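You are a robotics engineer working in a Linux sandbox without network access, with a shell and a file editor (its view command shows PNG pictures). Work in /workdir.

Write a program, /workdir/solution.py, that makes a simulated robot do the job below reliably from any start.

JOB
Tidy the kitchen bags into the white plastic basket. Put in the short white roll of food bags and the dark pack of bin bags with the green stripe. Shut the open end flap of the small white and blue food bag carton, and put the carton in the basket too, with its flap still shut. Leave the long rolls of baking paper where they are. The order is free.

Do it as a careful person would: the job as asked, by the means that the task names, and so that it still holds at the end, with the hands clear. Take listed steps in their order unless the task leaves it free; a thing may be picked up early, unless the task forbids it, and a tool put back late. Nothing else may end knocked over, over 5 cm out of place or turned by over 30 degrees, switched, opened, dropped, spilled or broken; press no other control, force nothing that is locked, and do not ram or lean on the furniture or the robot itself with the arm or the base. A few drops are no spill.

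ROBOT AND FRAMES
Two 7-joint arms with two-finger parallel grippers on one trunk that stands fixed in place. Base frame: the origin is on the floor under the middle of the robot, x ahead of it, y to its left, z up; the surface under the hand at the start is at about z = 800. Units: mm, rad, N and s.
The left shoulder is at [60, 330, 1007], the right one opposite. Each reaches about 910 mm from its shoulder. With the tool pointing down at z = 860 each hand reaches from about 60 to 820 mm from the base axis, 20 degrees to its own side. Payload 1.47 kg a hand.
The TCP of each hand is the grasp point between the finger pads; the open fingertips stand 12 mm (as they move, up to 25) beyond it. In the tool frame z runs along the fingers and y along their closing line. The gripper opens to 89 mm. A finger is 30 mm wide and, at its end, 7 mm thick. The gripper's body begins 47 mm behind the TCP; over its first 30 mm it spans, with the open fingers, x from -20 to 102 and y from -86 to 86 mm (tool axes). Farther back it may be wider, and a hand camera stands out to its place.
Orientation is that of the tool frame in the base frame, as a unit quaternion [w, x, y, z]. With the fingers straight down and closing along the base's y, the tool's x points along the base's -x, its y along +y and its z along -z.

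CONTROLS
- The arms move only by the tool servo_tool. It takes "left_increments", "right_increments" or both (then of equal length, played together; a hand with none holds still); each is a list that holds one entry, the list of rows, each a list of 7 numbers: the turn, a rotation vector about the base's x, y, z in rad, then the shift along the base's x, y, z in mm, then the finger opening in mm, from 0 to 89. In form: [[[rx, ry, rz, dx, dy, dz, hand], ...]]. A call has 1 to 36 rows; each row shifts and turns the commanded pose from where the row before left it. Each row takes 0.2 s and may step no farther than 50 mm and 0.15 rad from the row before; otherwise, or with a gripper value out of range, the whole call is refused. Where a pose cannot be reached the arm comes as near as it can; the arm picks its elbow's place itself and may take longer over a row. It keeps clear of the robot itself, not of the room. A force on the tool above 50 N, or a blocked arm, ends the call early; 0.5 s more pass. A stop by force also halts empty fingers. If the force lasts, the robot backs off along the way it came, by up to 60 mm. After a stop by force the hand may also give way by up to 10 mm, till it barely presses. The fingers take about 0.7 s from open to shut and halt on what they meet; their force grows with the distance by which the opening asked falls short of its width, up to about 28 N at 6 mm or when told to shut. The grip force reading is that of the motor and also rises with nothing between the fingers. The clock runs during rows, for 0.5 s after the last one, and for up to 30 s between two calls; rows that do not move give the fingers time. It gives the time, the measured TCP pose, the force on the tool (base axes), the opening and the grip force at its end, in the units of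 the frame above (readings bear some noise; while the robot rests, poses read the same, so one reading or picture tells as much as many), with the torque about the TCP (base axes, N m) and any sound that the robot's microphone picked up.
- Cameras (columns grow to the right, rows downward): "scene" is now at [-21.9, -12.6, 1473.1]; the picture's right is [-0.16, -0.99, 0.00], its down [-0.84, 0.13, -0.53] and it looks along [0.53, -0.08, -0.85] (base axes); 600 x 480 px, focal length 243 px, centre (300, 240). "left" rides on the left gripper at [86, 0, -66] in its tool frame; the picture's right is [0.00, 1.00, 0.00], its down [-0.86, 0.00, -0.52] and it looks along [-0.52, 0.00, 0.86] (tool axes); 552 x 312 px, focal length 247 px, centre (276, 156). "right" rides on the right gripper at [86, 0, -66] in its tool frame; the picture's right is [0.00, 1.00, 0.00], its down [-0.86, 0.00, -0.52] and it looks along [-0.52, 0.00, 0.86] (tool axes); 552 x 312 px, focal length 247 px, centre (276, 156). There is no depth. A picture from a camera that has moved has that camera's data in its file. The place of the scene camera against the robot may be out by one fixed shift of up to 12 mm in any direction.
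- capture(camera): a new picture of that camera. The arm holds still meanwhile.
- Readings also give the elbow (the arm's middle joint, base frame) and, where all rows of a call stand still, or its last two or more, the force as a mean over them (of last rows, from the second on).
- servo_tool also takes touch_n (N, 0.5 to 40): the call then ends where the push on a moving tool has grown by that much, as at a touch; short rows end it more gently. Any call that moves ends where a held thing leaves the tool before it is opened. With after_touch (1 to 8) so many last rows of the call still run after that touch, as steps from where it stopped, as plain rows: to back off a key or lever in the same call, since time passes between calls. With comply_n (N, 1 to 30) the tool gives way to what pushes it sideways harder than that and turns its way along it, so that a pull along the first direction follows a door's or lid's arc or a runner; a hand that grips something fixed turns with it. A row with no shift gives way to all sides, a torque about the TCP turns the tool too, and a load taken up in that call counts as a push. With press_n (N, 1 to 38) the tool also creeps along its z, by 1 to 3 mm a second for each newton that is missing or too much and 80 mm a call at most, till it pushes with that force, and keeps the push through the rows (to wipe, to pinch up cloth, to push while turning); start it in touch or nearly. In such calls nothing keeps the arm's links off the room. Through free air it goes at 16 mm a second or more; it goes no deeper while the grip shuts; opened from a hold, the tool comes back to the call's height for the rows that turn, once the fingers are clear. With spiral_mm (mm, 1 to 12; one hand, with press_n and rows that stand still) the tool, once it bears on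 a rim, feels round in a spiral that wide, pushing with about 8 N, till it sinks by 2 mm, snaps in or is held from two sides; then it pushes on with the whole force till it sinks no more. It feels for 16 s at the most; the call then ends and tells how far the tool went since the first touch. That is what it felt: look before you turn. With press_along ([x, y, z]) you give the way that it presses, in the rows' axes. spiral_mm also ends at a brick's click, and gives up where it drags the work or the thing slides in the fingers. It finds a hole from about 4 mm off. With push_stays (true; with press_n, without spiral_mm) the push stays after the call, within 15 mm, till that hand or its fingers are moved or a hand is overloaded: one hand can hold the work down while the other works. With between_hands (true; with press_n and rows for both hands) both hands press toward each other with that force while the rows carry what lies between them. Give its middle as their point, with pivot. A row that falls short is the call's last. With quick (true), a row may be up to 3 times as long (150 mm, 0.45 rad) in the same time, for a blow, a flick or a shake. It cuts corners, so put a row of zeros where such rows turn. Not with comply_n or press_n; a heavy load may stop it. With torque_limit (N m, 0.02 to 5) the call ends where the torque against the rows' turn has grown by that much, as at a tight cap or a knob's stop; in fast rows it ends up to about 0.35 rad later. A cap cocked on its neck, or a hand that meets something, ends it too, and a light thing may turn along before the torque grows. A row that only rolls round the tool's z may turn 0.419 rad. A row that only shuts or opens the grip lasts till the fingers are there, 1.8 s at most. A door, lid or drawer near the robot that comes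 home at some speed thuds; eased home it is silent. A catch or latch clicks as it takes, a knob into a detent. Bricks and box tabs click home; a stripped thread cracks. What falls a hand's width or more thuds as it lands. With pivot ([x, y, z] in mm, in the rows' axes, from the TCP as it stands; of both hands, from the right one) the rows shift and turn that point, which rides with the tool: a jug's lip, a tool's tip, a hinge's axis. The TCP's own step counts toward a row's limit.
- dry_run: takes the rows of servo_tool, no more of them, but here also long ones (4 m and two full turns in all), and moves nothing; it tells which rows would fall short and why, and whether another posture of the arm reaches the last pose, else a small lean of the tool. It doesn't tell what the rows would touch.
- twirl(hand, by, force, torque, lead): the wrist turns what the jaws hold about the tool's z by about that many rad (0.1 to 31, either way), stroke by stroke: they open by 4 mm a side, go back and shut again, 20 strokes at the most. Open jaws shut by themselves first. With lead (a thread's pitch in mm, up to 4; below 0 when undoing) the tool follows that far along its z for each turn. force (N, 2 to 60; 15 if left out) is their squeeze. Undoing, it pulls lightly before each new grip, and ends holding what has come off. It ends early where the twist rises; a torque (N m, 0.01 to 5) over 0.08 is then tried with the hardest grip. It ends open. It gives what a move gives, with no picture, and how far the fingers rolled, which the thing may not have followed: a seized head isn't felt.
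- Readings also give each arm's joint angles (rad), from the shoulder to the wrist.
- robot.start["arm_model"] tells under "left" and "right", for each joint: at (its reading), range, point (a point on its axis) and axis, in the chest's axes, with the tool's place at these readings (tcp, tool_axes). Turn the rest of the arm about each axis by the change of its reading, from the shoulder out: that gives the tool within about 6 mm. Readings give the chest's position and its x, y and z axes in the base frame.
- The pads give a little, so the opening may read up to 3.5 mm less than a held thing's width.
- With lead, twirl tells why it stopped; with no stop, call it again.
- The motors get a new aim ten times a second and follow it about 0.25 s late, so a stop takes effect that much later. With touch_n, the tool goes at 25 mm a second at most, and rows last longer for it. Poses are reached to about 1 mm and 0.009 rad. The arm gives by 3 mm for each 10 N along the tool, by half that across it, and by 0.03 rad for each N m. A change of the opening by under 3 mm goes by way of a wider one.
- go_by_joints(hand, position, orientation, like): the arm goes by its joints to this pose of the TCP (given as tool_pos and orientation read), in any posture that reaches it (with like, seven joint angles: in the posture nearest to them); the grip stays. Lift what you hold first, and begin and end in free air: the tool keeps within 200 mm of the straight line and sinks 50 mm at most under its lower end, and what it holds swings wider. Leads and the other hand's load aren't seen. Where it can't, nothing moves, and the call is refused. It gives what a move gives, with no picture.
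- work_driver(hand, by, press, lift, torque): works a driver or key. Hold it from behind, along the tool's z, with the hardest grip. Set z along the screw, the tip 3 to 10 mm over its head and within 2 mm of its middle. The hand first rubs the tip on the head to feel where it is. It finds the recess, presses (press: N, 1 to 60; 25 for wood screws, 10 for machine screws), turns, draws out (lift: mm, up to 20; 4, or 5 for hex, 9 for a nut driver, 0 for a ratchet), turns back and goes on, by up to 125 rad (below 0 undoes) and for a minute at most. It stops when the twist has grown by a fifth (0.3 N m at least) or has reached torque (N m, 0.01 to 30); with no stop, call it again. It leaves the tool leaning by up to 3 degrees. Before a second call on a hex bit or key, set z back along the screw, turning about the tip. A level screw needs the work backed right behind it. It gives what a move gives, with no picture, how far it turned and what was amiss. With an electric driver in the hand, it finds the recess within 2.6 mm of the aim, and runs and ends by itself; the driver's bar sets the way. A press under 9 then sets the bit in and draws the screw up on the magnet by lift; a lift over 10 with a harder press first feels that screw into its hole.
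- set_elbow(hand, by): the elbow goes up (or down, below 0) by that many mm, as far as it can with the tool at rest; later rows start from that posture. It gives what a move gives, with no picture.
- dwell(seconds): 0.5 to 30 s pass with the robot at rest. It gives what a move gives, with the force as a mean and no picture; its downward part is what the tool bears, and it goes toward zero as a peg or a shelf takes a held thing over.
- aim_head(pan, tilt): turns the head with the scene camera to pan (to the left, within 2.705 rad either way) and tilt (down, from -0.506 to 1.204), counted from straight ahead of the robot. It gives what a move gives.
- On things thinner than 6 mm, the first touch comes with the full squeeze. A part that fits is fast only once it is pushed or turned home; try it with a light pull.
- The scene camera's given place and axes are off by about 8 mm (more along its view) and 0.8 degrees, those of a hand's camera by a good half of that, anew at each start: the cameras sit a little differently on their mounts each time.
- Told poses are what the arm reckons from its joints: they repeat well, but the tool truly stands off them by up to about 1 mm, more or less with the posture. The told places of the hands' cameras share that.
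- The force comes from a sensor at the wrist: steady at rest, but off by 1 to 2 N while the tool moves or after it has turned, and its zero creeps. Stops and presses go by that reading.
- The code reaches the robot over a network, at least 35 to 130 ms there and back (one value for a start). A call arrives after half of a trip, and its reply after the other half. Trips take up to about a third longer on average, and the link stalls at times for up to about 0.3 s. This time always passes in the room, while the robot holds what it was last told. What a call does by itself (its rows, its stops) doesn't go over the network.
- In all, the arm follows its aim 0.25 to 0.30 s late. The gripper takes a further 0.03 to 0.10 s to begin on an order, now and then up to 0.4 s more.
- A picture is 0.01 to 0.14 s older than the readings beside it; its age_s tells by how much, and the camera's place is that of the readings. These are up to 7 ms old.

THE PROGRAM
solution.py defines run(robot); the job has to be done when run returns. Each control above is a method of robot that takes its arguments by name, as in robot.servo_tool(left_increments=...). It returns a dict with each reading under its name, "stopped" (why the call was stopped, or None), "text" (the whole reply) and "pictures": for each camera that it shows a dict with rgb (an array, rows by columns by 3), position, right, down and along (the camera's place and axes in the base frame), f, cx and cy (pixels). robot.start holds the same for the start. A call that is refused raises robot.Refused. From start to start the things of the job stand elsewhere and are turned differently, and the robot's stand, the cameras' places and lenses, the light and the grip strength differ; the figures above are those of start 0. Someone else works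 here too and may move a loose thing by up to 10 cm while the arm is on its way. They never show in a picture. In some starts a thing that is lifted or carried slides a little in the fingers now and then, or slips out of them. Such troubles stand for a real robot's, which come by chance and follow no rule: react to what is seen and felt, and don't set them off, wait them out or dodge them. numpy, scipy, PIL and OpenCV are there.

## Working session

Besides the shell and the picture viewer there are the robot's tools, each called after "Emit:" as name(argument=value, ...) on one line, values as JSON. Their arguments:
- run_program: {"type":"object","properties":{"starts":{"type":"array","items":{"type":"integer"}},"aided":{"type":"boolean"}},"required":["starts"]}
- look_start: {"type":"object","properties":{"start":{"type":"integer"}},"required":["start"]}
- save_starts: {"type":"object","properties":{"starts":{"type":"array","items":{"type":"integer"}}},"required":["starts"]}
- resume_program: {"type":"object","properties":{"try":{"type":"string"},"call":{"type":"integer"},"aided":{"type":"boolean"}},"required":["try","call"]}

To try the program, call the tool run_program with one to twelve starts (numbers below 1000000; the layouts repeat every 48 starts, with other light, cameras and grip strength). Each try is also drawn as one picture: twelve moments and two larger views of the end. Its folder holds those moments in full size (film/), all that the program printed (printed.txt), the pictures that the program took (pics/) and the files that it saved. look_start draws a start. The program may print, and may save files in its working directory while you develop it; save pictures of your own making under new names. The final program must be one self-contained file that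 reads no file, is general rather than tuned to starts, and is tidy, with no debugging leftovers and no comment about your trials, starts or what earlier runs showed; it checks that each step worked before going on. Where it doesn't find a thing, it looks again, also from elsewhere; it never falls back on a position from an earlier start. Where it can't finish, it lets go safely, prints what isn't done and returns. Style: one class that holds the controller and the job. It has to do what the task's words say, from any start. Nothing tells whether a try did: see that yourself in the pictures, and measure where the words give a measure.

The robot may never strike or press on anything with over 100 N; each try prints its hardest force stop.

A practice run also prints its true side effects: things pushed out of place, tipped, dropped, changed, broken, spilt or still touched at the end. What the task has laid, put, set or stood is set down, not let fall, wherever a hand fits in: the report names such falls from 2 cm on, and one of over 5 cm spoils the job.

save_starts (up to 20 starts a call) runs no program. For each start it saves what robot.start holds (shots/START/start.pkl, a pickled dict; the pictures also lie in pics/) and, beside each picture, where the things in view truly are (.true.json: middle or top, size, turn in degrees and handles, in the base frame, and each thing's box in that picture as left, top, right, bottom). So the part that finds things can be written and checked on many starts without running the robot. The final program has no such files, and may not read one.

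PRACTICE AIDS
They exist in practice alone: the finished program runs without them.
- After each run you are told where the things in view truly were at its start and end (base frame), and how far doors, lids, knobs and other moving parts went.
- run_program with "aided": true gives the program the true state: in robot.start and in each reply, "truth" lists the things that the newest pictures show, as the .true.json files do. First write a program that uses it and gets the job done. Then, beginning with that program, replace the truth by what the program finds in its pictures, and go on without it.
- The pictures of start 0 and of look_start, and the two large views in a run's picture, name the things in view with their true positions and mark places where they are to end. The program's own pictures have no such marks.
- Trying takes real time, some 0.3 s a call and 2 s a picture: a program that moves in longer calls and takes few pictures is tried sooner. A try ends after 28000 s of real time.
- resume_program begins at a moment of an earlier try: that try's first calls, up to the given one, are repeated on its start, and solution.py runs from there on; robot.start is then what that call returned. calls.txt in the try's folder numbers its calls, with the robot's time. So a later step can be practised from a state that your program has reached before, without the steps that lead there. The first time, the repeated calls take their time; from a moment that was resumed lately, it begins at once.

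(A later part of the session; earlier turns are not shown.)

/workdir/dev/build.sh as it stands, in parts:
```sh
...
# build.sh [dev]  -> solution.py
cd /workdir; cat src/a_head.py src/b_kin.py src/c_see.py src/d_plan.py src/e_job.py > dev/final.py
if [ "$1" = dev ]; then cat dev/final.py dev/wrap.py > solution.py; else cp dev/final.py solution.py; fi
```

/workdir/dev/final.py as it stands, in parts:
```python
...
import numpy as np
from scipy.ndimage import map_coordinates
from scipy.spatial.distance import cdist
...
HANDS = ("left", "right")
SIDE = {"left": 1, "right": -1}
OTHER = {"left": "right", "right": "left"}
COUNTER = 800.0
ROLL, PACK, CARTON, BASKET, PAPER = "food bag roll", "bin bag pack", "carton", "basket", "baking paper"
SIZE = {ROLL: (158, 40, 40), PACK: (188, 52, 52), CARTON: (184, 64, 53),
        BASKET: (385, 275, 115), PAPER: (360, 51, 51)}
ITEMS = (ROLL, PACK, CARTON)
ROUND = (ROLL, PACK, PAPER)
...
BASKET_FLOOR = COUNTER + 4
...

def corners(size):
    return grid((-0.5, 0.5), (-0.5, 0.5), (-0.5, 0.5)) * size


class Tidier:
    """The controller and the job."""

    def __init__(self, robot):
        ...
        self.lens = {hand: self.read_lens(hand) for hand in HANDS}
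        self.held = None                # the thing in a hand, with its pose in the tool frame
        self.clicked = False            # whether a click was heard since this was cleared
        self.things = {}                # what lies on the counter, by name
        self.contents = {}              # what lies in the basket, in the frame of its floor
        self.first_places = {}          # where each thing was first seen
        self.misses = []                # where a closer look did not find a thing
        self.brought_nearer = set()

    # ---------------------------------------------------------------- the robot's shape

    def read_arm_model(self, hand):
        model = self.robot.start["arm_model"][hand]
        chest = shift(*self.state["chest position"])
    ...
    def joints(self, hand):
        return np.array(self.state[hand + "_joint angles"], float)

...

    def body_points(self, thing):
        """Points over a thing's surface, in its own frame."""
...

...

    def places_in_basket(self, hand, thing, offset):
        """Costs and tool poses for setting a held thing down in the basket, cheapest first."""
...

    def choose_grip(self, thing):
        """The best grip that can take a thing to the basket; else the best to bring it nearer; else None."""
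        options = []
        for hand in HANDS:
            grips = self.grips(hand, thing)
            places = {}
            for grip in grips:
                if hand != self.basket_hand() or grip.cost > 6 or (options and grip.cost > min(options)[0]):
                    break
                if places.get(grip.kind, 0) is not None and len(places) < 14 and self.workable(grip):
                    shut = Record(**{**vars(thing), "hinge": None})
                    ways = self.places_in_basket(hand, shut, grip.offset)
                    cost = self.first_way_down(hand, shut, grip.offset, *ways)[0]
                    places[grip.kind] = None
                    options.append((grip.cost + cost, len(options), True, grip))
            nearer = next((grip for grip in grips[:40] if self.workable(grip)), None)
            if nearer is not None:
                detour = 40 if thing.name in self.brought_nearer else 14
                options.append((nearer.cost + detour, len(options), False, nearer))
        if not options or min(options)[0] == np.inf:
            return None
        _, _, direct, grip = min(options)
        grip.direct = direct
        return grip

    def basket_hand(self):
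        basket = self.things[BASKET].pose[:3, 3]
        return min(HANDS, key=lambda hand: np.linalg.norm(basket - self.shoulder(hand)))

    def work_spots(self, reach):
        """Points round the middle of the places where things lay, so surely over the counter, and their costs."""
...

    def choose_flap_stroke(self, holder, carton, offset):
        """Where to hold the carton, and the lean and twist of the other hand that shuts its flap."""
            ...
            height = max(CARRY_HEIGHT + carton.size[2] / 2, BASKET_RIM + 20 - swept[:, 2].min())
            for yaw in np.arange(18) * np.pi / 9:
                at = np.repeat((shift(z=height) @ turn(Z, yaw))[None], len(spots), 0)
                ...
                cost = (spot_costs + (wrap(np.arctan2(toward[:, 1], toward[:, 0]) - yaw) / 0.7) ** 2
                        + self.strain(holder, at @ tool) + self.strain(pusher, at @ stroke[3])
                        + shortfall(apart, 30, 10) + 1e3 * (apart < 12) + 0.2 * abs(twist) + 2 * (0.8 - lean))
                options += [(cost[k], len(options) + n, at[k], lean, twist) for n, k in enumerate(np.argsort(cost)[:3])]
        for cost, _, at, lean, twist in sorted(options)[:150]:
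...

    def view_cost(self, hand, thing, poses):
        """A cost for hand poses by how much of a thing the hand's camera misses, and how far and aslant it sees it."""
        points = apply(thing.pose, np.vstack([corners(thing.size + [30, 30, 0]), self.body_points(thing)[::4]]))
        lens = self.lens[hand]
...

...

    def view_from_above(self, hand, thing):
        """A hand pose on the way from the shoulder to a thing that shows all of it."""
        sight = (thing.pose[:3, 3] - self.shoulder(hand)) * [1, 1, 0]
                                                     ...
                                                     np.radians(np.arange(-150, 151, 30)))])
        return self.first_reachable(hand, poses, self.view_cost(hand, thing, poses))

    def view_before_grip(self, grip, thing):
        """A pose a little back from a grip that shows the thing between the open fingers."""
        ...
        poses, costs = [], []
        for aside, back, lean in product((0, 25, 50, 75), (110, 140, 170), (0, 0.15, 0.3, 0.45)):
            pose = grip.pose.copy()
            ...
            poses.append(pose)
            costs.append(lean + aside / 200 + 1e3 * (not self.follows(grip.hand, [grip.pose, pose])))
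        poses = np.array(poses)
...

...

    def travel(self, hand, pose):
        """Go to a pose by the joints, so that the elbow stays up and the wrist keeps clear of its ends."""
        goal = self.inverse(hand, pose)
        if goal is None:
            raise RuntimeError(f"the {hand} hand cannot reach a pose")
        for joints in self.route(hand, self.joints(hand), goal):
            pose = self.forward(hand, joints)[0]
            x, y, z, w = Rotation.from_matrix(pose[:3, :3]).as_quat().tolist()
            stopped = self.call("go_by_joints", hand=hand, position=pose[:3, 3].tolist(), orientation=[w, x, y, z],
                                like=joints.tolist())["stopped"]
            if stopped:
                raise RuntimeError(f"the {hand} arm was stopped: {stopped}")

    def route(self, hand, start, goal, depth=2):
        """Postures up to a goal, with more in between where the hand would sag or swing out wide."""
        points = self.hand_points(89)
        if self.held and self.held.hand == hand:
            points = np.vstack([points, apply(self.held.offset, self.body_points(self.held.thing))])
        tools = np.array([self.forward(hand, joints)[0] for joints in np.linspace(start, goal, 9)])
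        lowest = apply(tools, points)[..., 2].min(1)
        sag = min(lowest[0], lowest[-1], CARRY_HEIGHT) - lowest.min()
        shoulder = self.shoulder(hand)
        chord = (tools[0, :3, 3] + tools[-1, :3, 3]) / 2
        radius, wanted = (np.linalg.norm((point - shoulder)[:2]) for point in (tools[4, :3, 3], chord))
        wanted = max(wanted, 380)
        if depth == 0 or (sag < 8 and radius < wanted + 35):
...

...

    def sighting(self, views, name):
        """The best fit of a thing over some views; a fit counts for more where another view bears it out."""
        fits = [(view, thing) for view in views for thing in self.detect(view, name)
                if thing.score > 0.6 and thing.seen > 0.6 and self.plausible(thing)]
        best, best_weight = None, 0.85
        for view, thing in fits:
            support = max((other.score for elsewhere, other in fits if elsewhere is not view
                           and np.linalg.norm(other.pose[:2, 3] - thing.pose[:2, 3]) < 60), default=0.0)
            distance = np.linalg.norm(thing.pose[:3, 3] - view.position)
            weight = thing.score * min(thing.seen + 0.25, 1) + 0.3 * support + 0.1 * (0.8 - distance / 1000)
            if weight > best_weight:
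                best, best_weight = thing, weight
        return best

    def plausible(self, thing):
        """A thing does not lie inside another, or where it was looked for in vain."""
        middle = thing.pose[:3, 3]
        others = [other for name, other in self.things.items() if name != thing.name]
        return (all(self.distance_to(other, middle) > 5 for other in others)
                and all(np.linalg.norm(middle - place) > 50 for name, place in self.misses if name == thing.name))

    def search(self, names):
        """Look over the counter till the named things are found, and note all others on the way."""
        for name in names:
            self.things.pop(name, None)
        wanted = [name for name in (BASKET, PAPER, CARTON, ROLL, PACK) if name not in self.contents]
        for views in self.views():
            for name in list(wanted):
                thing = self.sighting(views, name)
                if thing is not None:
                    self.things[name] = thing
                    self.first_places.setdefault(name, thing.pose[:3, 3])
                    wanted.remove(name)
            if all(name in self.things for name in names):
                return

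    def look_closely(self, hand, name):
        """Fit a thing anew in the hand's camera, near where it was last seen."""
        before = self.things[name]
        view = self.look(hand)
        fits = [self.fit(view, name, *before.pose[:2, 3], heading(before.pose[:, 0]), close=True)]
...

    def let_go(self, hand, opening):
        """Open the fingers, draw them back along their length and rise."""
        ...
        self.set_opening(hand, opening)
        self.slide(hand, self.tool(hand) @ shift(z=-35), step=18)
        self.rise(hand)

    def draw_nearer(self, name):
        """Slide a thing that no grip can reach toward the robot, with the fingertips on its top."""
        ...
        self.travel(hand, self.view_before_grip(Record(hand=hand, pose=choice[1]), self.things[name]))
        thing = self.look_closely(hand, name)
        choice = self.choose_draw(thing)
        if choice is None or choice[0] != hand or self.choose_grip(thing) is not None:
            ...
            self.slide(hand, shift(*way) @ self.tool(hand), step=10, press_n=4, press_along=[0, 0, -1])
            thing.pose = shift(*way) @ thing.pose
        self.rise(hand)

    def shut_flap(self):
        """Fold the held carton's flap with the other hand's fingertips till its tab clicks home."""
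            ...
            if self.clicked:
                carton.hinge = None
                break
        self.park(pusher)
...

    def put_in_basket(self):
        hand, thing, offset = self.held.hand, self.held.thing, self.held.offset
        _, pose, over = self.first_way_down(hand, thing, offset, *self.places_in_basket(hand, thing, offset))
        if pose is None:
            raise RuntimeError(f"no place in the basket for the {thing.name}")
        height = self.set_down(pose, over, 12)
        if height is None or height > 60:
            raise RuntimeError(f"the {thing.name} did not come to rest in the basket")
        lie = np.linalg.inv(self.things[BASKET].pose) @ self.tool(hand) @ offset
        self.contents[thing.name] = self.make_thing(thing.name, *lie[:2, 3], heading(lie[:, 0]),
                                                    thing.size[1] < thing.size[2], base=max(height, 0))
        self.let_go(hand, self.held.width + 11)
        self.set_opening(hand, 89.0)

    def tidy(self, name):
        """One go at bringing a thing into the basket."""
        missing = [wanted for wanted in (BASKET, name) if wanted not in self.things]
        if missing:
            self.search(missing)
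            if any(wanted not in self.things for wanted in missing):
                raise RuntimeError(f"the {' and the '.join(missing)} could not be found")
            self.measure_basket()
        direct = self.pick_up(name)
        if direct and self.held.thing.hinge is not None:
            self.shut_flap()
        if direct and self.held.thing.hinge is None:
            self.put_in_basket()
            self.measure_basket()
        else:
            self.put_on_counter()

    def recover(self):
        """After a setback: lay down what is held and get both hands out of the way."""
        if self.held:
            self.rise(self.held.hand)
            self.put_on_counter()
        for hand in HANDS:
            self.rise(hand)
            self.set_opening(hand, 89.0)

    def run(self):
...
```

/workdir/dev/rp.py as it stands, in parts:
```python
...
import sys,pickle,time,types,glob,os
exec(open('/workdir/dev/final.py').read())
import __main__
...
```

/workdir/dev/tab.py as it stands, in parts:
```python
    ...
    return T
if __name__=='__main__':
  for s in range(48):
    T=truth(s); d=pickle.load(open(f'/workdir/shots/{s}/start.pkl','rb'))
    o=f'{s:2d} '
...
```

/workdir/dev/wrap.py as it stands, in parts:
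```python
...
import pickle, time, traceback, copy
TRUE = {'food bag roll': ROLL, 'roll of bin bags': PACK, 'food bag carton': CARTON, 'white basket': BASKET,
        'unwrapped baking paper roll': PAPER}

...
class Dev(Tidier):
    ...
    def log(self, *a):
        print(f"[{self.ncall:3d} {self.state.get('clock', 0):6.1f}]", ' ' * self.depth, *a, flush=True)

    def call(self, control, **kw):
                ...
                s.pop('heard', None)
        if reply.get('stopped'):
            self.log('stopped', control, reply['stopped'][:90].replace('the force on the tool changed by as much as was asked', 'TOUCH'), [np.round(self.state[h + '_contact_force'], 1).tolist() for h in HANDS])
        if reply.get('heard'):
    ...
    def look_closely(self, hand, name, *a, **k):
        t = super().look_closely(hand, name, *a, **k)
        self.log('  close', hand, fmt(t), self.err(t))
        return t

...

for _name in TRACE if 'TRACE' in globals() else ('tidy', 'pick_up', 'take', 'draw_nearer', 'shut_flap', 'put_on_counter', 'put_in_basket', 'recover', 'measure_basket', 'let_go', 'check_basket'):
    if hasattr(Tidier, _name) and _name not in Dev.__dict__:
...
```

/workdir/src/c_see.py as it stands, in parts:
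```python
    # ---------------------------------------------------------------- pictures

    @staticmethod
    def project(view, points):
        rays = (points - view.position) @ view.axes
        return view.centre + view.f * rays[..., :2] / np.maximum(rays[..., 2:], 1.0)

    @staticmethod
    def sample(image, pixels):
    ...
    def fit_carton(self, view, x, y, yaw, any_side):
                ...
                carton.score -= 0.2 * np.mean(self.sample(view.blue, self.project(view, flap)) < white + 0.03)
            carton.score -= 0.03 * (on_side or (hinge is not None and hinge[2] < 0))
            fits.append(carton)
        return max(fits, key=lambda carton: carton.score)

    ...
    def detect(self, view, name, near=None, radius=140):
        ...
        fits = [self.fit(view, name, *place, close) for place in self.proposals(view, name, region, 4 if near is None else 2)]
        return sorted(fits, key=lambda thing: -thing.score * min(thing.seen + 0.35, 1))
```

View /workdir/dev/v.png

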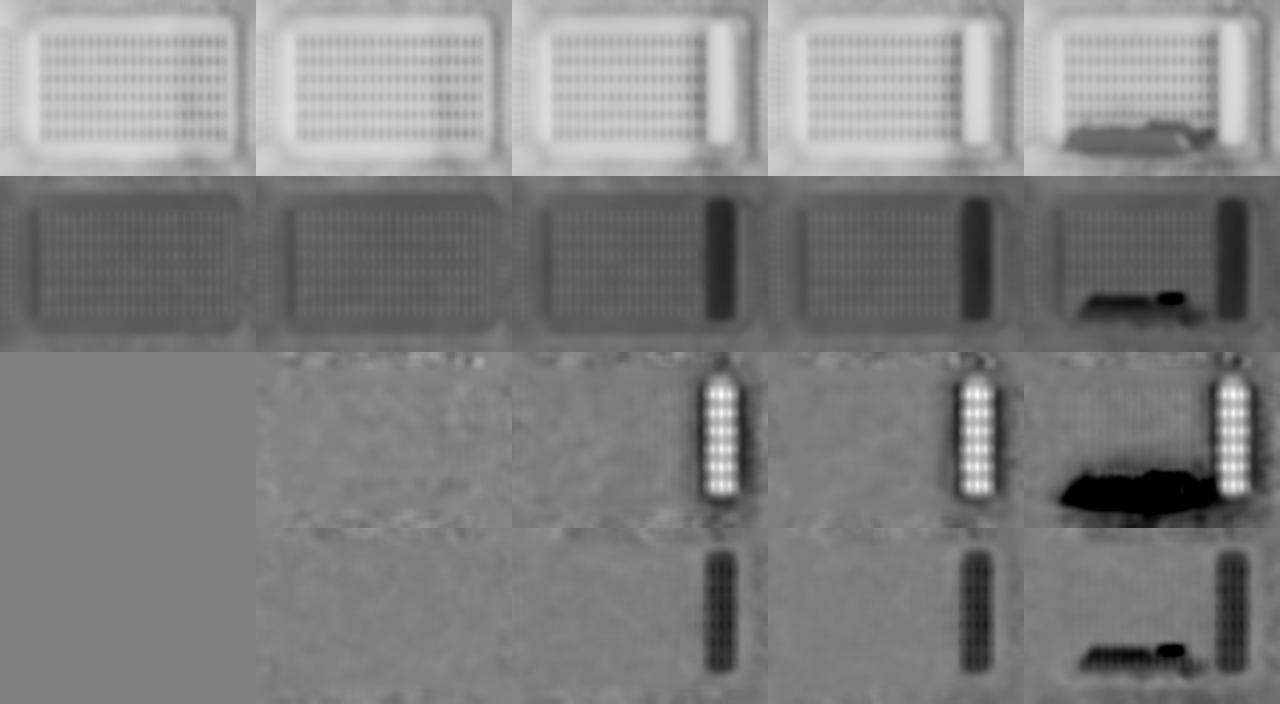

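```bash
cd /workdir; python - <<'EOF'
def sub(path, old, new, count=1):
    s=open(path).read()
    assert s.count(old)>=1, (path, old[:60])
    open(path,'w').write(s.replace(old,new,count))
def between(path, a, b, new):
    s=open(path).read()
    i=s.index(a); j=s.index(b,i) if b else len(s)
    open(path,'w').write(s[:i]+new+s[j:])

sub('src/a_head.py', """def corners(size):
    return grid((-0.5, 0.5), (-0.5, 0.5), (-0.5, 0.5)) * size
""", """def corners(size):
    return grid((-0.5, 0.5), (-0.5, 0.5), (-0.5, 0.5)) * size


def changed(**fields):
    pass
""") if False else None
sub('src/a_head.py', """* size

""", """* size


# Where a thing may lie in the basket, across it or along it, in the frame of its floor.
SLOTS = np.array([shift(x) @ turn(Z, np.pi / 2) for x in range(-120, 121, 8)]
                 + [shift(x, y) for x in range(-42, 43, 21) for y in range(-72, 73, 6)])
FLOOR_MAP = (156, 104)      # half sizes of the maps of the basket's floor, whose cells are 2 mm wide

""")
between('src/b_kin.py', "        self.held = None ", "    # ------", """        self.held = None                # the thing in a hand, with its pose in the tool frame
        self.clicked = False            # whether a click was heard since this was cleared
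        self.flap_shut = False
        self.things = {}                # what lies on the counter, by name
        self.first_places = {}          # where each thing was first seen
        self.misses = []                # where a closer look did not find a thing
        self.brought_nearer = set()
        self.contents = []              # the names of the things in the basket
        self.floor_looks = []           # the basket's floor when empty and after each thing came in
        self.floor_room = None          # over that floor, the distance from its contents

""")
sub('src/c_see.py', """            carton.score -= 0.03 * (on_side or (hinge is not None and hinge[2] < 0))
""", """            carton.score -= 0.03 * (on_side or (hinge is not None and hinge[2] < 0))
            carton.score -= 0.12 * (self.flap_shut != (hinge is None))
""")
s=open('src/c_see.py').read()
s+='''    def floor_look(self, view):
        """Lightness and blueness over the basket's floor, blurred across its slots, in units of a clear change."""
        plane = self.floor() @ shift(z=22)
        light, blue, clear = (cv2.blur(self.top_view(view, image, plane, *FLOOR_MAP)[0], (7, 7))
                              for image in (view.light / 0.07, view.blue / 0.03, view.clear))
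        return np.where(clear > 0.9, [light, blue], np.nan)

    @staticmethod
    def changes(look, before):
        """The broad patches in which two looks at the basket's floor differ."""
        differs = np.linalg.norm(np.nan_to_num(look - before), axis=0) > 1
        for operation, size in ((cv2.MORPH_CLOSE, 5), (cv2.MORPH_OPEN, 11)):
            differs = cv2.morphologyEx(differs.astype(np.uint8), operation, np.ones((size, size), np.uint8))
        return differs > 0

'''
s=s.replace("min(thing.seen + 0.35, 1))\n    def floor_look","min(thing.seen + 0.35, 1))\n\n    def floor_look")
open('src/c_see.py','w').write(s)
sub('src/a_head.py',"from scipy.ndimage import map_coordinates","from scipy.ndimage import distance_transform_edt, map_coordinates")

between('src/d_plan.py', "    def places_in_basket(", "    @staticmethod\n    def room_in_basket", '''    def floor(self):
        """The frame of the basket's floor."""
        pose = self.things[BASKET].pose
        return pose @ shift(z=BASKET_FLOOR - pose[2, 3])

    def slot_costs(self, hand, thing, offset):
        """Costs and tool poses for laying a held thing in each slot, for each way to turn and tilt it."""
        body, tool = self.body_points(self.shut(thing)), np.linalg.inv(offset)
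        fingers = self.hand_points(thing.size[1] + 8)
        fingers = apply(tool, np.vstack([fingers, fingers[fingers[:, 2] > -75] - Z * 25]))
        rolls = (0, 8, -8, 15, -15, 22, -22) + ((30, -30, 37, -37) if thing.name in ROUND else ())
        costs, poses = [], []
        for flip, roll in product((0, np.pi), rolls):
            lie = turn(Z, flip) @ turn(X, np.radians(roll))
            lie[2, 3] = -apply(lie, body)[:, 2].min()
            heights = apply(lie, fingers)[:, 2]
            cost = (roll / (28 if thing.name in ROUND else 16)) ** 2 + shortfall(heights.min(), 0, 8)
            for points, from_walls, from_contents in ((body, 11, 12), (fingers[heights < SIZE[BASKET][2] + 10], 15, 8)):
                points = apply(SLOTS @ lie, points)
                walls = self.room_in_basket(points)
                cost += shortfall(walls, from_walls, 5) + 1e3 * (walls < 2)
                cost += np.minimum(shortfall(self.room_from_contents(points), from_contents, 7), 14)
            poses.append(self.floor() @ SLOTS @ lie @ tool)
            costs.append(cost + self.strain(hand, shift(z=40) @ poses[-1]))
        return np.array(costs), np.array(poses)

    def later_costs(self, name):
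        """For each slot that a thing may take, the least cost of then laying in the things still to come."""
        later = [other for other in ITEMS if other != name and other not in self.contents]
        halves = {each: np.abs(SLOTS[:, :2, :2]) @ SIZE[each][:2] / 2 for each in ITEMS}
        apart = np.abs(SLOTS[:, None, :2, 3] - SLOTS[:, :2, 3])

        def crowding(a, b):
            return np.minimum(shortfall((apart - halves[a][:, None] - halves[b]).max(-1), 24, 8), 20)

        costs = []
        for other in later:
            thing = self.make_thing(other, 0, 0, 0)
            offsets = [np.linalg.inv(shift(z=32 - thing.size[2] / 2) @ turn(Y, np.pi + pitch)) for pitch in (0, -0.25, -0.5)]
            alone = np.min([self.slot_costs(self.basket_hand(), thing, offset)[0] for offset in offsets], axis=(0, 1))
            costs.append(np.minimum(alone, 40) + crowding(name, other))
        if len(later) == 2:
            return (costs[0][:, :, None] + costs[1][:, None] + crowding(*later)).min((1, 2))
        return costs[0].min(1) if later else 0.0

    def places_in_basket(self, hand, thing, offset, later_costs):
        """Costs and tool poses for setting a held thing down in the basket, cheapest first."""
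        costs, poses = self.slot_costs(hand, thing, offset)
        costs = (costs + later_costs - np.min(later_costs)).ravel()
        order = np.argsort(costs)[:np.sum(costs < 1e3)]
        return costs[order], poses.reshape(-1, 4, 4)[order]

    def room_from_contents(self, points):
        """The least distance of each set of points from the things in the basket, in the frame of its floor."""
        if self.floor_room is None:
            return np.inf
        column, row = (np.clip((points[..., k] + half) / 2, 0, half).astype(int) for k, half in enumerate(FLOOR_MAP))
        return np.maximum(self.floor_room[row, column], points[..., 2] - SIZE[PACK][2]).min(-1)

''')
sub('src/d_plan.py', '''    def body_points(self, thing):''', '''    @staticmethod
    def shut(thing):
        """A thing as it is once its flap is shut."""
        return Record(**{**vars(thing), "hinge": None})

    def body_points(self, thing):''')
between('src/d_plan.py', "    def choose_grip(", "    def basket_hand", '''    def choose_grip(self, thing):
        """The best grip that can take a thing to the basket; else the best to bring it nearer; else None."""
        options = []
        for hand in HANDS:
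            grips = self.grips(hand, thing)
            nearer = next((grip for grip in grips[:40] if self.workable(grip)), None)
            if nearer is None:
                continue
            detour = 40 if thing.name in self.brought_nearer else 10
            options.append((nearer.cost + detour, len(options), False, nearer))
            if hand != self.basket_hand():
                continue
            later_costs, tried = self.later_costs(thing.name), set()
            for grip in grips:
                if grip.cost > 6 or grip.cost + 0.7 > min(options)[0] or len(tried) > 11:
                    break
                if grip.kind not in tried and self.workable(grip):
                    tried.add(grip.kind)
                    ways = self.places_in_basket(hand, thing, grip.offset, later_costs)
                    cost = grip.cost + self.first_way_down(hand, self.shut(thing), grip.offset, *ways)[0]
                    if thing.hinge is not None:
                        cost += min(way[0] for way in self.flap_ways(thing, grip.offset))
                    options.append((cost, len(options), True, grip))
        if not options:
            return None
        _, _, direct, grip = min(options)
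        grip.direct = direct
        return grip

''')
between('src/d_plan.py', "    def choose_flap_stroke(", "            for yaw in np.arange(18)", '''    def flap_ways(self, carton, offset):
        """The ways for the free hand to meet a held carton's flap: cost, lean, twist, how far it reaches below."""
        holding, pushing = apply(np.linalg.inv(offset), self.hand_points(carton.size[1])), self.hand_points(0)
        for lean, twist in product(np.radians((45, 25, 0)), np.radians((0, 90, -90, 180))):
            swept = np.vstack(apply(np.array(self.flap_stroke(carton, np.eye(4), lean, twist)), pushing))
            apart = cdist(swept, holding).min()
            cost = shortfall(apart, 30, 10) + 1e3 * (apart < 12) + 0.2 * abs(twist) + 2 * (0.8 - lean)
            yield cost, lean, twist, -swept[:, 2].min()

    def choose_flap_stroke(self, holder, carton, offset):
        """Where to hold the carton, and the lean and twist of the other hand that shuts its flap."""
        pusher = OTHER[holder]
        spots, spot_costs = self.work_spots(180)
        tool = np.linalg.inv(offset)
        options = []
        for way_cost, lean, twist, below in self.flap_ways(carton, offset):
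            stroke = self.flap_stroke(carton, np.eye(4), lean, twist)
            height = max(CARRY_HEIGHT + carton.size[2] / 2, BASKET_RIM + 20 + below)
''')
sub('src/d_plan.py', """                        + self.strain(holder, at @ tool) + self.strain(pusher, at @ stroke[3])
                        + shortfall(apart, 30, 10) + 1e3 * (apart < 12) + 0.2 * abs(twist) + 2 * (0.8 - lean))
""","""                        + self.strain(holder, at @ tool) + self.strain(pusher, at @ stroke[3]) + way_cost)
""")
sub('src/d_plan.py','''    def view_from_above(self, hand, thing):
        """A hand pose on the way from the shoulder to a thing that shows all of it."""''','''    def view_from_above(self, hand, thing, elsewhere=False):
        """A hand pose on the way from the shoulder to a thing that shows all of it; if asked, not the present one."""''')
sub('src/d_plan.py','''        return self.first_reachable(hand, poses, self.view_cost(hand, thing, poses))

    def view_before''','''        moves = np.linalg.norm(((poses - self.tool(hand)) @ self.lens[hand].pose)[:, :3, 3], axis=1)
        return self.first_reachable(hand, poses, self.view_cost(hand, thing, poses) + elsewhere * shortfall(moves, 100, 30))

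    def view_before''')
sub('src/d_plan.py',"product((0, 25, 50, 75), (110, 140, 170), (0, 0.15, 0.3, 0.45))","product((-25, 0, 25, 50), (120, 160, 200), (0, 0.15, 0.3, 0.45))")
sub('src/d_plan.py',"costs.append(lean + aside / 200 +","costs.append(lean + abs(aside) / 200 +")
sub('src/d_plan.py',"corners(thing.size + [30, 30, 0]), self.body_points(thing)[::4]]))","corners(thing.size + [50, 30, 0]), self.body_points(thing)[::-3] * 1.1]))")

between('src/e_job.py', "    def travel(", "    def route(", '''    def travel(self, hand, pose):
        """Go to a pose by the joints, so that the elbow stays up and the wrist keeps clear of its ends.

        Beside the robot the arm swings only while it is drawn in, since the room there is not known.
        """
        goal = self.inverse(hand, pose)
        if goal is None:
            raise RuntimeError(f"the {hand} hand cannot reach a pose")
        stops = [self.joints(hand), goal]
        arms = [(end[:2, 3] - self.shoulder(hand)[:2]) * [1, SIDE[hand]] for end in (self.tool(hand), pose)]
        (near, far), k = sorted(arms, key=np.linalg.norm), int(np.linalg.norm(arms[1]) < np.linalg.norm(arms[0]))
        if heading(near) > max(heading(far), 0) + 0.5 and np.linalg.norm(far) > 400:
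            swung = stops[k].copy()
            swung[0] -= (heading(near) - max(heading(far), 0)) * SIDE[hand] * self.models[hand].axes[0, 2]
            swung[6] = (stops[0][6] + goal[6]) / 2
            stops.insert(1, swung)
        for joints in [each for leg in zip(stops, stops[1:]) for each in self.route(hand, *leg)]:
            pose = self.forward(hand, joints)[0]
            x, y, z, w = Rotation.from_matrix(pose[:3, :3]).as_quat().tolist()
            stopped = self.call("go_by_joints", hand=hand, position=pose[:3, 3].tolist(), orientation=[w, x, y, z],
                                like=joints.tolist())["stopped"]
            if stopped:
                raise RuntimeError(f"the {hand} arm was stopped: {stopped}")

''')
between('src/e_job.py', "    def sighting(", "    def let_go(", '''    def sighting(self, views, name):
        """The best fit of a thing over some views; a fit counts for more where another view bears it out."""
        others = self.things.values()
        fits = [(view, thing) for view in views for thing in self.detect(view, name) if thing.score > 0.6
                and thing.seen > 0.6 and all(self.distance_to(other, thing.pose[:3, 3]) > 5 for other in others)]
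        best, best_weight = None, 0.85
        for view, thing in fits:
            middle = thing.pose[:3, 3]
            support = max((other.score for elsewhere, other in fits
                           if elsewhere is not view and np.linalg.norm(other.pose[:3, 3] - middle) < 60), default=0.0)
            in_vain = sum(missed == name and np.linalg.norm(middle - place) < 50 for missed, place in self.misses)
            weight = (thing.score * min(thing.seen + 0.25, 1) + 0.3 * support - 0.1 * in_vain
                      + 0.1 * (0.8 - np.linalg.norm(middle - view.position) / 1000))
            if weight > best_weight:
                best, best_weight = thing, weight
        return best

    def search(self, *names):
        """Look over the counter till the named things are found, and note all others on the way."""
        for views in self.views():
            for name in (BASKET, PAPER, CARTON, ROLL, PACK):
                thing = None if name in self.things or name in self.contents else self.sighting(views, name)
                if thing is not None:
                    self.things[name] = thing
                    self.first_places.setdefault(name, thing.pose[:3, 3])
            if all(name in self.things for name in names):
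                return

    def look_closely(self, hand, name):
        """Fit a thing anew in the hand's camera, near where it was last seen; returns it and the view."""
        before = self.things[name]
        for again in (False, True):
            if again:
                self.travel(hand, self.view_from_above(hand, before, elsewhere=True))
            view = self.look(hand)
            fits = [self.fit(view, name, *before.pose[:2, 3], heading(before.pose[:, 0]), close=True)]
            if fits[0].score < 0.95 or name == PACK:
                fits += self.detect(view, name, before.pose[:3, 3])
            thing = max(fits, key=lambda fit: fit.score * min(fit.seen + 0.35, 1))
            if thing.score > 0.65 and thing.seen > 0.4:
                if thing.hinge is None and thing.pose[:3, 0] @ before.pose[:3, 0] < 0:
                    thing.pose = thing.pose @ turn(Z, np.pi)
                self.things[name] = thing
                return thing, view
        self.misses.append((name, self.things.pop(name).pose[:3, 3]))
        raise RuntimeError(f"the {name} is not where it was seen")

    def look_into_basket(self):
        """Measure where the basket stands, and return the look of its floor."""
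        hand = self.basket_hand()
        self.park(OTHER[hand])
        for _ in range(3):
            before = self.things[BASKET]
            self.travel(hand, self.view_from_above(hand, before))
            basket, view = self.look_closely(hand, BASKET)
            if basket.seen > 0.7 and np.linalg.norm(gap(before.pose, basket.pose)[1]) < 50:
                break
        return self.floor_look(view)

    def check_arrival(self, name, laid):
        """Count a thing as in the basket if its floor shows that much more covered, or changed where it was laid."""
        look = self.look_into_basket()
        empty, last = self.floor_looks[0], self.floor_looks[-1]
        covered = self.changes(look, empty)
        cells = self.changes(look, last).sum() if laid else covered.sum() - self.changes(last, empty).sum()
        if 4 * cells > 0.4 * SIZE[name][0] * SIZE[name][1]:
            self.contents.append(name)
            self.floor_looks.append(look)
            self.floor_room = 2 * (distance_transform_edt(~covered) - distance_transform_edt(covered))

    # ---------------------------------------------------------------- the steps of the job

    def pick_up(self, name):
        """Grip a thing and lift it; returns whether this grip can take it to the basket."""
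        grip, doubted = None, False
        for _ in range(8):
            thing = self.things[name]
            if grip is None:
                grip, doubted = self.choose_grip(thing), False
            if grip is None:
                self.draw_nearer(name)
                continue
            hand = grip.hand
            self.park(OTHER[hand])
            self.travel(hand, self.view_before_grip(grip, thing))
            seen, _ = self.look_closely(hand, name)
            twist, offset = gap(thing.pose, seen.pose)
            grip.pose = seen.pose @ np.linalg.inv(thing.pose) @ grip.pose
            same = np.array_equal(seen.hinge, thing.hinge) and np.array_equal(seen.size, thing.size)
            if not same or np.linalg.norm(offset) > 30 or np.linalg.norm(twist) > 0.12 or not self.workable(grip):
                grip = None
                continue
            if np.linalg.norm(gap(self.tool(hand), grip.pose)[0]) > 0.5:
                self.travel(hand, self.raised(hand, shift(z=40) @ grip.pose))
            self.opening[hand] = grip.opening
            self.go(hand, grip.pose @ shift(z=-55))
            if doubted or self.lies_below(hand, seen):
                self.take(seen, grip)
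                return grip.direct
            doubted = True
            self.opening[hand] = 89.0
            self.rise(hand)
        raise RuntimeError(f"no grip on the {name}")

    def lies_below(self, hand, thing):
        """Whether a last picture, from just over a thing, still shows it where it was measured."""
        view = self.look(hand)
        if thing.name == PACK:
            seen = self.fit_pack(view, *thing.pose[:2, 3], heading(thing.pose[:, 0]))
        else:
            seen = self.fit_outline(view, Record(**vars(thing)))
        twist, offset = gap(np.eye(4), np.linalg.inv(thing.pose) @ seen.pose)
        return seen.score > 0.5 and abs(offset[0]) < 25 and abs(offset[1]) < 7 and abs(twist[2]) < 0.12

    def take(self, thing, grip):
        hand = grip.hand
        if self.slide(hand, grip.pose, step=10, touch_n=6):
            self.go(hand, grip.pose @ shift(z=-55))
            raise RuntimeError(f"the fingers met something on the way down to the {thing.name}")
        self.set_opening(hand, 0.0)
        if not thing.size[1] - 14 < self.width(hand) < thing.size[1] + 8:
            self.let_go(hand, grip.opening)
            raise RuntimeError(f"the fingers did not close round the {thing.name}")
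        self.held = Record(hand=hand, thing=self.things.pop(thing.name), offset=grip.offset, width=self.width(hand))
        self.rise(hand)

''')
sub('src/e_job.py','''        self.slide(hand, self.tool(hand) @ shift(z=-35), step=18)
        self.rise(hand)
''','''        self.slide(hand, self.tool(hand) @ shift(z=-35), step=18)
        self.rise(hand)
        self.set_opening(hand, 89.0)
''')
sub('src/e_job.py',"thing = self.look_closely(hand, name)\n        choice","thing, _ = self.look_closely(hand, name)\n        choice")
sub('src/e_job.py',"""            thing.pose = shift(*way) @ thing.pose
        self.rise(hand)
""","""            thing.pose = shift(*way) @ thing.pose
        self.rise(hand)
        self.set_opening(hand, 89.0)
""")
sub('src/e_job.py',"                carton.hinge = None\n","                carton.hinge, self.flap_shut = None, True\n")
between('src/e_job.py', "    def put_in_basket(", None, '''    def put_in_basket(self):
        hand, thing, offset = self.held.hand, self.held.thing, self.held.offset
        places = self.places_in_basket(hand, thing, offset, self.later_costs(thing.name))
        _, pose, over = self.first_way_down(hand, thing, offset, *places)
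        if pose is None:
            raise RuntimeError(f"no place in the basket for the {thing.name}")
        height = self.set_down(pose, over, 12)
        if height is None or height > 60:
            raise RuntimeError(f"the {thing.name} did not come to rest in the basket")
        self.let_go(hand, self.held.width + 11)

    def clear_hands(self):
        """Lay down what is held, and have both hands open and up."""
        for hand in HANDS:
            self.rise(hand)
        if self.held:
            self.park(OTHER[self.held.hand])
            self.put_on_counter()
        for hand in HANDS:
            if self.opening[hand] != 89:
                self.set_opening(hand, 89.0)

    def tidy(self, name):
        """One go at bringing a thing into the basket."""
        self.clear_hands()
        if BASKET not in self.things:
            self.search(BASKET)
            if BASKET not in self.things:
                raise RuntimeError("the basket could not be found")
            self.floor_looks = self.floor_looks or [self.look_into_basket()]
        if name not in self.things and name in self.first_places:
            self.check_arrival(name, laid=False)
            if name in self.contents:
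                return
        if name not in self.things:
            self.search(name)
            if name not in self.things:
                raise RuntimeError(f"the {name} could not be found")
        direct = self.pick_up(name)
        if direct and self.held.thing.hinge is not None:
            self.shut_flap()
        if direct and self.held.thing.hinge is None:
            self.put_in_basket()
            self.check_arrival(name, laid=True)
        else:
            self.put_on_counter()

    def attempt(self, step, *arguments):
        """Run a step; returns whether it went without a setback."""
        try:
            step(*arguments)
        except (RuntimeError, self.robot.Refused) as setback:
            print(f"Setback: {setback}.")
            return False
        return True

    def give_up_hold(self):
        """Lower what is held straight down till it bears, and let go."""
        hand = self.held.hand
        self.slide(hand, shift(z=COUNTER - self.tool(hand)[2, 3]) @ self.tool(hand), step=10, touch_n=3)
        self.let_go(hand, self.held.width + 11)

    def run(self):
        for name in ITEMS * 2:
            for _ in range(5):
                if name not in self.contents:
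                    self.attempt(self.tidy, name)
        if not self.attempt(self.clear_hands) and self.held:
            self.attempt(self.give_up_hold)
        for hand in HANDS:
            self.attempt(self.park, hand)
        for name in ITEMS:
            if name not in self.contents:
                print(f"Not done: the {name} is not in the basket.")
        if not self.flap_shut and CARTON not in self.contents:
            print("Not done: the carton's flap is not shut.")


def run(robot):
    Tidier(robot).run()
''')
sub('dev/wrap.py',"""    def search(self, names):
        super().search(names)
        for t in self.things.values():
            self.log('  found', fmt(t), self.err(t))
""","""    def search(self, *names):
        old = set(self.things)
        super().search(*names)
        for t in self.things.values():
            if t.name not in old:
                self.log('  found', fmt(t), self.err(t))

    def lies_below(self, hand, thing):
        r = super().lies_below(hand, thing)
        if not r:
            self.log('  NOT BELOW', self.err(thing))
        return r

    def check_arrival(self, name, laid):
        n = len(self.floor_looks)
        super().check_arrival(name, laid)
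        L = self.floor_looks
        self.log('  arrival', name, laid, name in self.contents, 'share %.2f' % (4 * self.changes(L[-1], L[-2]).sum() / SIZE[name][0] / SIZE[name][1]) if len(L) > n else '')

    def set_down(self, pose, over, depth):
        b = self.things.get(BASKET)
        L = np.linalg.inv(self.floor()) @ pose @ self.held.offset if b else np.eye(4)
        r = super().set_down(pose, over, depth)
        self.log('  set_down at', L[:2, 3].round().tolist(), 'x' if abs(L[0, 0]) < .5 else 'l', 'tilt %.0f' % np.degrees(np.arccos(min(L[2, 2], 1))), 'height', r if r is None else round(r, 1))
        return r
""")
sub('dev/wrap.py',"""        t = super().look_closely(hand, name, *a, **k)
        self.log('  close', hand, fmt(t), self.err(t))
        return t""","""        t, v = super().look_closely(hand, name, *a, **k)
        self.log('  close', hand, fmt(t), self.err(t))
        return t, v""")
sub('dev/wrap.py',"'recover', 'measure_basket', 'let_go', 'check_basket')","'give_up_hold')")
sub('dev/wrap.py',"""        if reply.get('stopped'):
""","""        if reply.get('stopped') and not (self.held and 'as was asked' in reply['stopped']):
""")
sub('dev/wrap.py',"""f"{t.name} ({t.pose[0,3]:.0f},{t.pose[1,3]:.0f}) yaw {np.degrees(heading(t.pose[:,0])):.0f} sc {t.score:.2f} seen {getattr(t,'seen',-1):.2f} z {t.zoom:.3f} hinge {t.hinge} side {t.size[1]<t.size[2]}\"""",
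"""f"{t.name.split()[-1]} ({t.pose[0,3]:.0f},{t.pose[1,3]:.0f}) y{np.degrees(heading(t.pose[:,0])):.0f} sc {t.score:.2f} seen {getattr(t,'seen',-1):.2f} z{t.zoom:.2f}" + (f" h{None if t.hinge is None else t.hinge.astype(int).tolist()}{' SIDE' * bool(t.size[1]<t.size[2])}" if t.name == CARTON else '')""")
# keep the run's console output short: details go to log.txt
sub('dev/wrap.py',"""        print(f"[{self.ncall:3d} {self.state.get('clock', 0):6.1f}]", ' ' * self.depth, *a, flush=True)""",
"""        with open('log.txt', 'a') as f:
            print(f"[{self.ncall:3d} {self.state.get('clock', 0):4.0f}]", ' ' * self.depth, *a, file=f)

    def attempt(self, step, *a):
        try:
            step(*a)
        except (RuntimeError, self.robot.Refused) as e:
            self.log('SETBACK', str(e)[:150])
            print('Setback', self.ncall, str(e)[:80])
            return False
        return True""")
EOF
dev/build.sh dev; python -c "
import numpy as np
exec(open('/workdir/dev/final.py').read())
print(turn(Y,np.pi+0.5)[:3,:3].round(2))"
cat > dev/p1.py <<'EOF'
# offline planning on the true layouts
import sys,pickle,time,types
sys.path.insert(0,'/workdir/dev')
from tab import truth
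exec(open('/workdir/dev/final.py').read())
TN={ROLL:'food bag roll',PACK:'roll of bin bags',CARTON:'food bag carton',BASKET:'white basket'}
BK={17:(700,-290,115),18:(87,-702,-53),40:(835,-330,90)}
def go(s):
    d=pickle.load(open(f'/workdir/shots/{s}/start.pkl','rb')); T=truth(s); t=Tidier(types.SimpleNamespace(start=d)); t0=time.time()
    for h in HANDS: t.state[h+'_joint angles']=t.inverse(h,t.perch(h))
    for n,k in TN.items():
        if k in T: c=T[k].get('centre',T[k].get('top')); a=(c[0],c[1],T[k]['yaw'])
        else: a=BK[s]
        t.things[n]=t.make_thing(n,a[0],a[1],np.radians(a[2]),hinge=Z if n==CARTON else None); t.first_places[n]=t.things[n].pose[:3,3]
    if 'unwrapped baking paper roll' in T: t.things[PAPER]=t.make_thing(PAPER,*T['unwrapped baking paper roll']['centre'][:2],0); t.first_places[PAPER]=t.things[PAPER].pose[:3,3]
    o=f'{s:2d}'; cov=np.zeros((105,157),bool); gx,gy=np.meshgrid(np.arange(-156,157,2.),np.arange(-104,105,2.))
    try:
      t.view_from_above(t.basket_hand(),t.things[BASKET])
      for n in ITEMS:
        o+=' |'
        for k in range(4):
            th=t.things[n]; g=t.choose_grip(th)
            if g is None:
                h,p,w=t.choose_draw(th); t.view_before_grip(Record(hand=h,pose=p),th); th.pose=shift(*w)@th.pose; o+=' draw%d'%np.linalg.norm(w); continue
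            t.view_before_grip(g,th)
            o+=' %s(p%d s%d r%d c%.0f)'%(g.hand[0].upper(),*g.kind,np.degrees(g.roll),g.cost); t.things.pop(n)
            if not g.direct:
                c,p,ov=t.first_way_down(g.hand,th,g.offset,*t.places_on_counter(g.hand,th,g.offset)); L=p@g.offset
                t.things[n]=t.make_thing(n,*L[:2,3],heading(L[:,0]),hinge=th.hinge); t.brought_nearer.add(n); o+='>'; continue
            if n==CARTON:
                p,le,tw=t.choose_flap_stroke(g.hand,th,g.offset); o+=' F%d/%d'%(np.degrees(le),np.degrees(tw)); th.hinge=None
            c,p,ov=t.first_way_down(g.hand,th,g.offset,*t.places_in_basket(g.hand,th,g.offset,t.later_costs(n)))
            L=np.linalg.inv(t.floor())@p@g.offset
            b=t.make_thing(n,*L[:2,3],heading(L[:,0]),base=0); cov|=t.distance_to(b,np.stack([gx,gy,gx*0+10],-1))<2
            t.contents.append(n); t.floor_room=2*(distance_transform_edt(~cov)-distance_transform_edt(cov))
            o+=' [%d %d %s r%d c%.1f]'%(*L[:2,3].round(),'x' if abs(L[0,0])<.5 else 'l',round(np.degrees(np.arccos(min(L[2,2],1)))),c); break
    except Exception as e: o+=' EXC '+repr(e)
    print(o,'%.0fs'%(time.time()-t0),flush=True)
if __name__=='__main__':
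    for s in eval(sys.argv[1]): go(s)
EOF
export OMP_NUM_THREADS=1 OPENBLAS_NUM_THREADS=1; (python dev/p1.py '[0,7,40]' & python dev/p1.py '[12,33,10]'; wait)
```

```text
[[-0.88  0.   -0.48]
 [ 0.    1.    0.  ]
 [ 0.48  0.   -0.88]]
12 | R(p10 s0 r0 c0) [96 0 x r15 c0.4] | R(p10 s0 r20 c1) [-42 48 l r15 c0.9] | draw199 R(p30 s-15 r0 c2) F25/90 [-42 -36 l r8 c2.2] 5s
 0 | R(p10 s0 r0 c0) [96 0 x r15 c0.4] | R(p0 s0 r0 c0) [-42 42 l r15 c1.3] | L(p20 s0 r0 c1)> R(p0 s0 r0 c0) F45/0 [-42 -36 l r8 c1.6] 6s
33 | R(p10 s0 r0 c0) [96 0 x r15 c0.8] | R(p10 s0 r0 c0) [-42 -24 l r0 c4.5] | L(p-20 s0 r0 c1)> R(p0 s0 r0 c0) F45/0 [-42 54 l r22 c8.2] 6s
 7 | R(p10 s0 r0 c0) [-96 0 x r15 c0.4] | R(p20 s15 r0 c1) [42 -42 l r15 c1.4] | R(p40 s35 r0 c4)> R(p0 s0 r0 c0) F45/0 [42 48 l r15 c2.2] 5s
10 | L(p10 s0 r0 c0) [-96 0 x r15 c0.4] | L(p0 s0 r0 c0) [42 42 l r15 c1.3] | L(p0 s0 r0 c0) F45/0 [42 -48 l r15 c1.9] 7s
40 | R(p20 s0 r0 c0) [96 0 x r15 c1.0] | L(p0 s0 r0 c0)> R(p0 s0 r0 c0) [-42 -54 l r37 c14.7] | L(p20 s15 r0 c1)> R(p20 s0 r0 c1) F45/0 [80 0 x r0 c14.1] 11s
```

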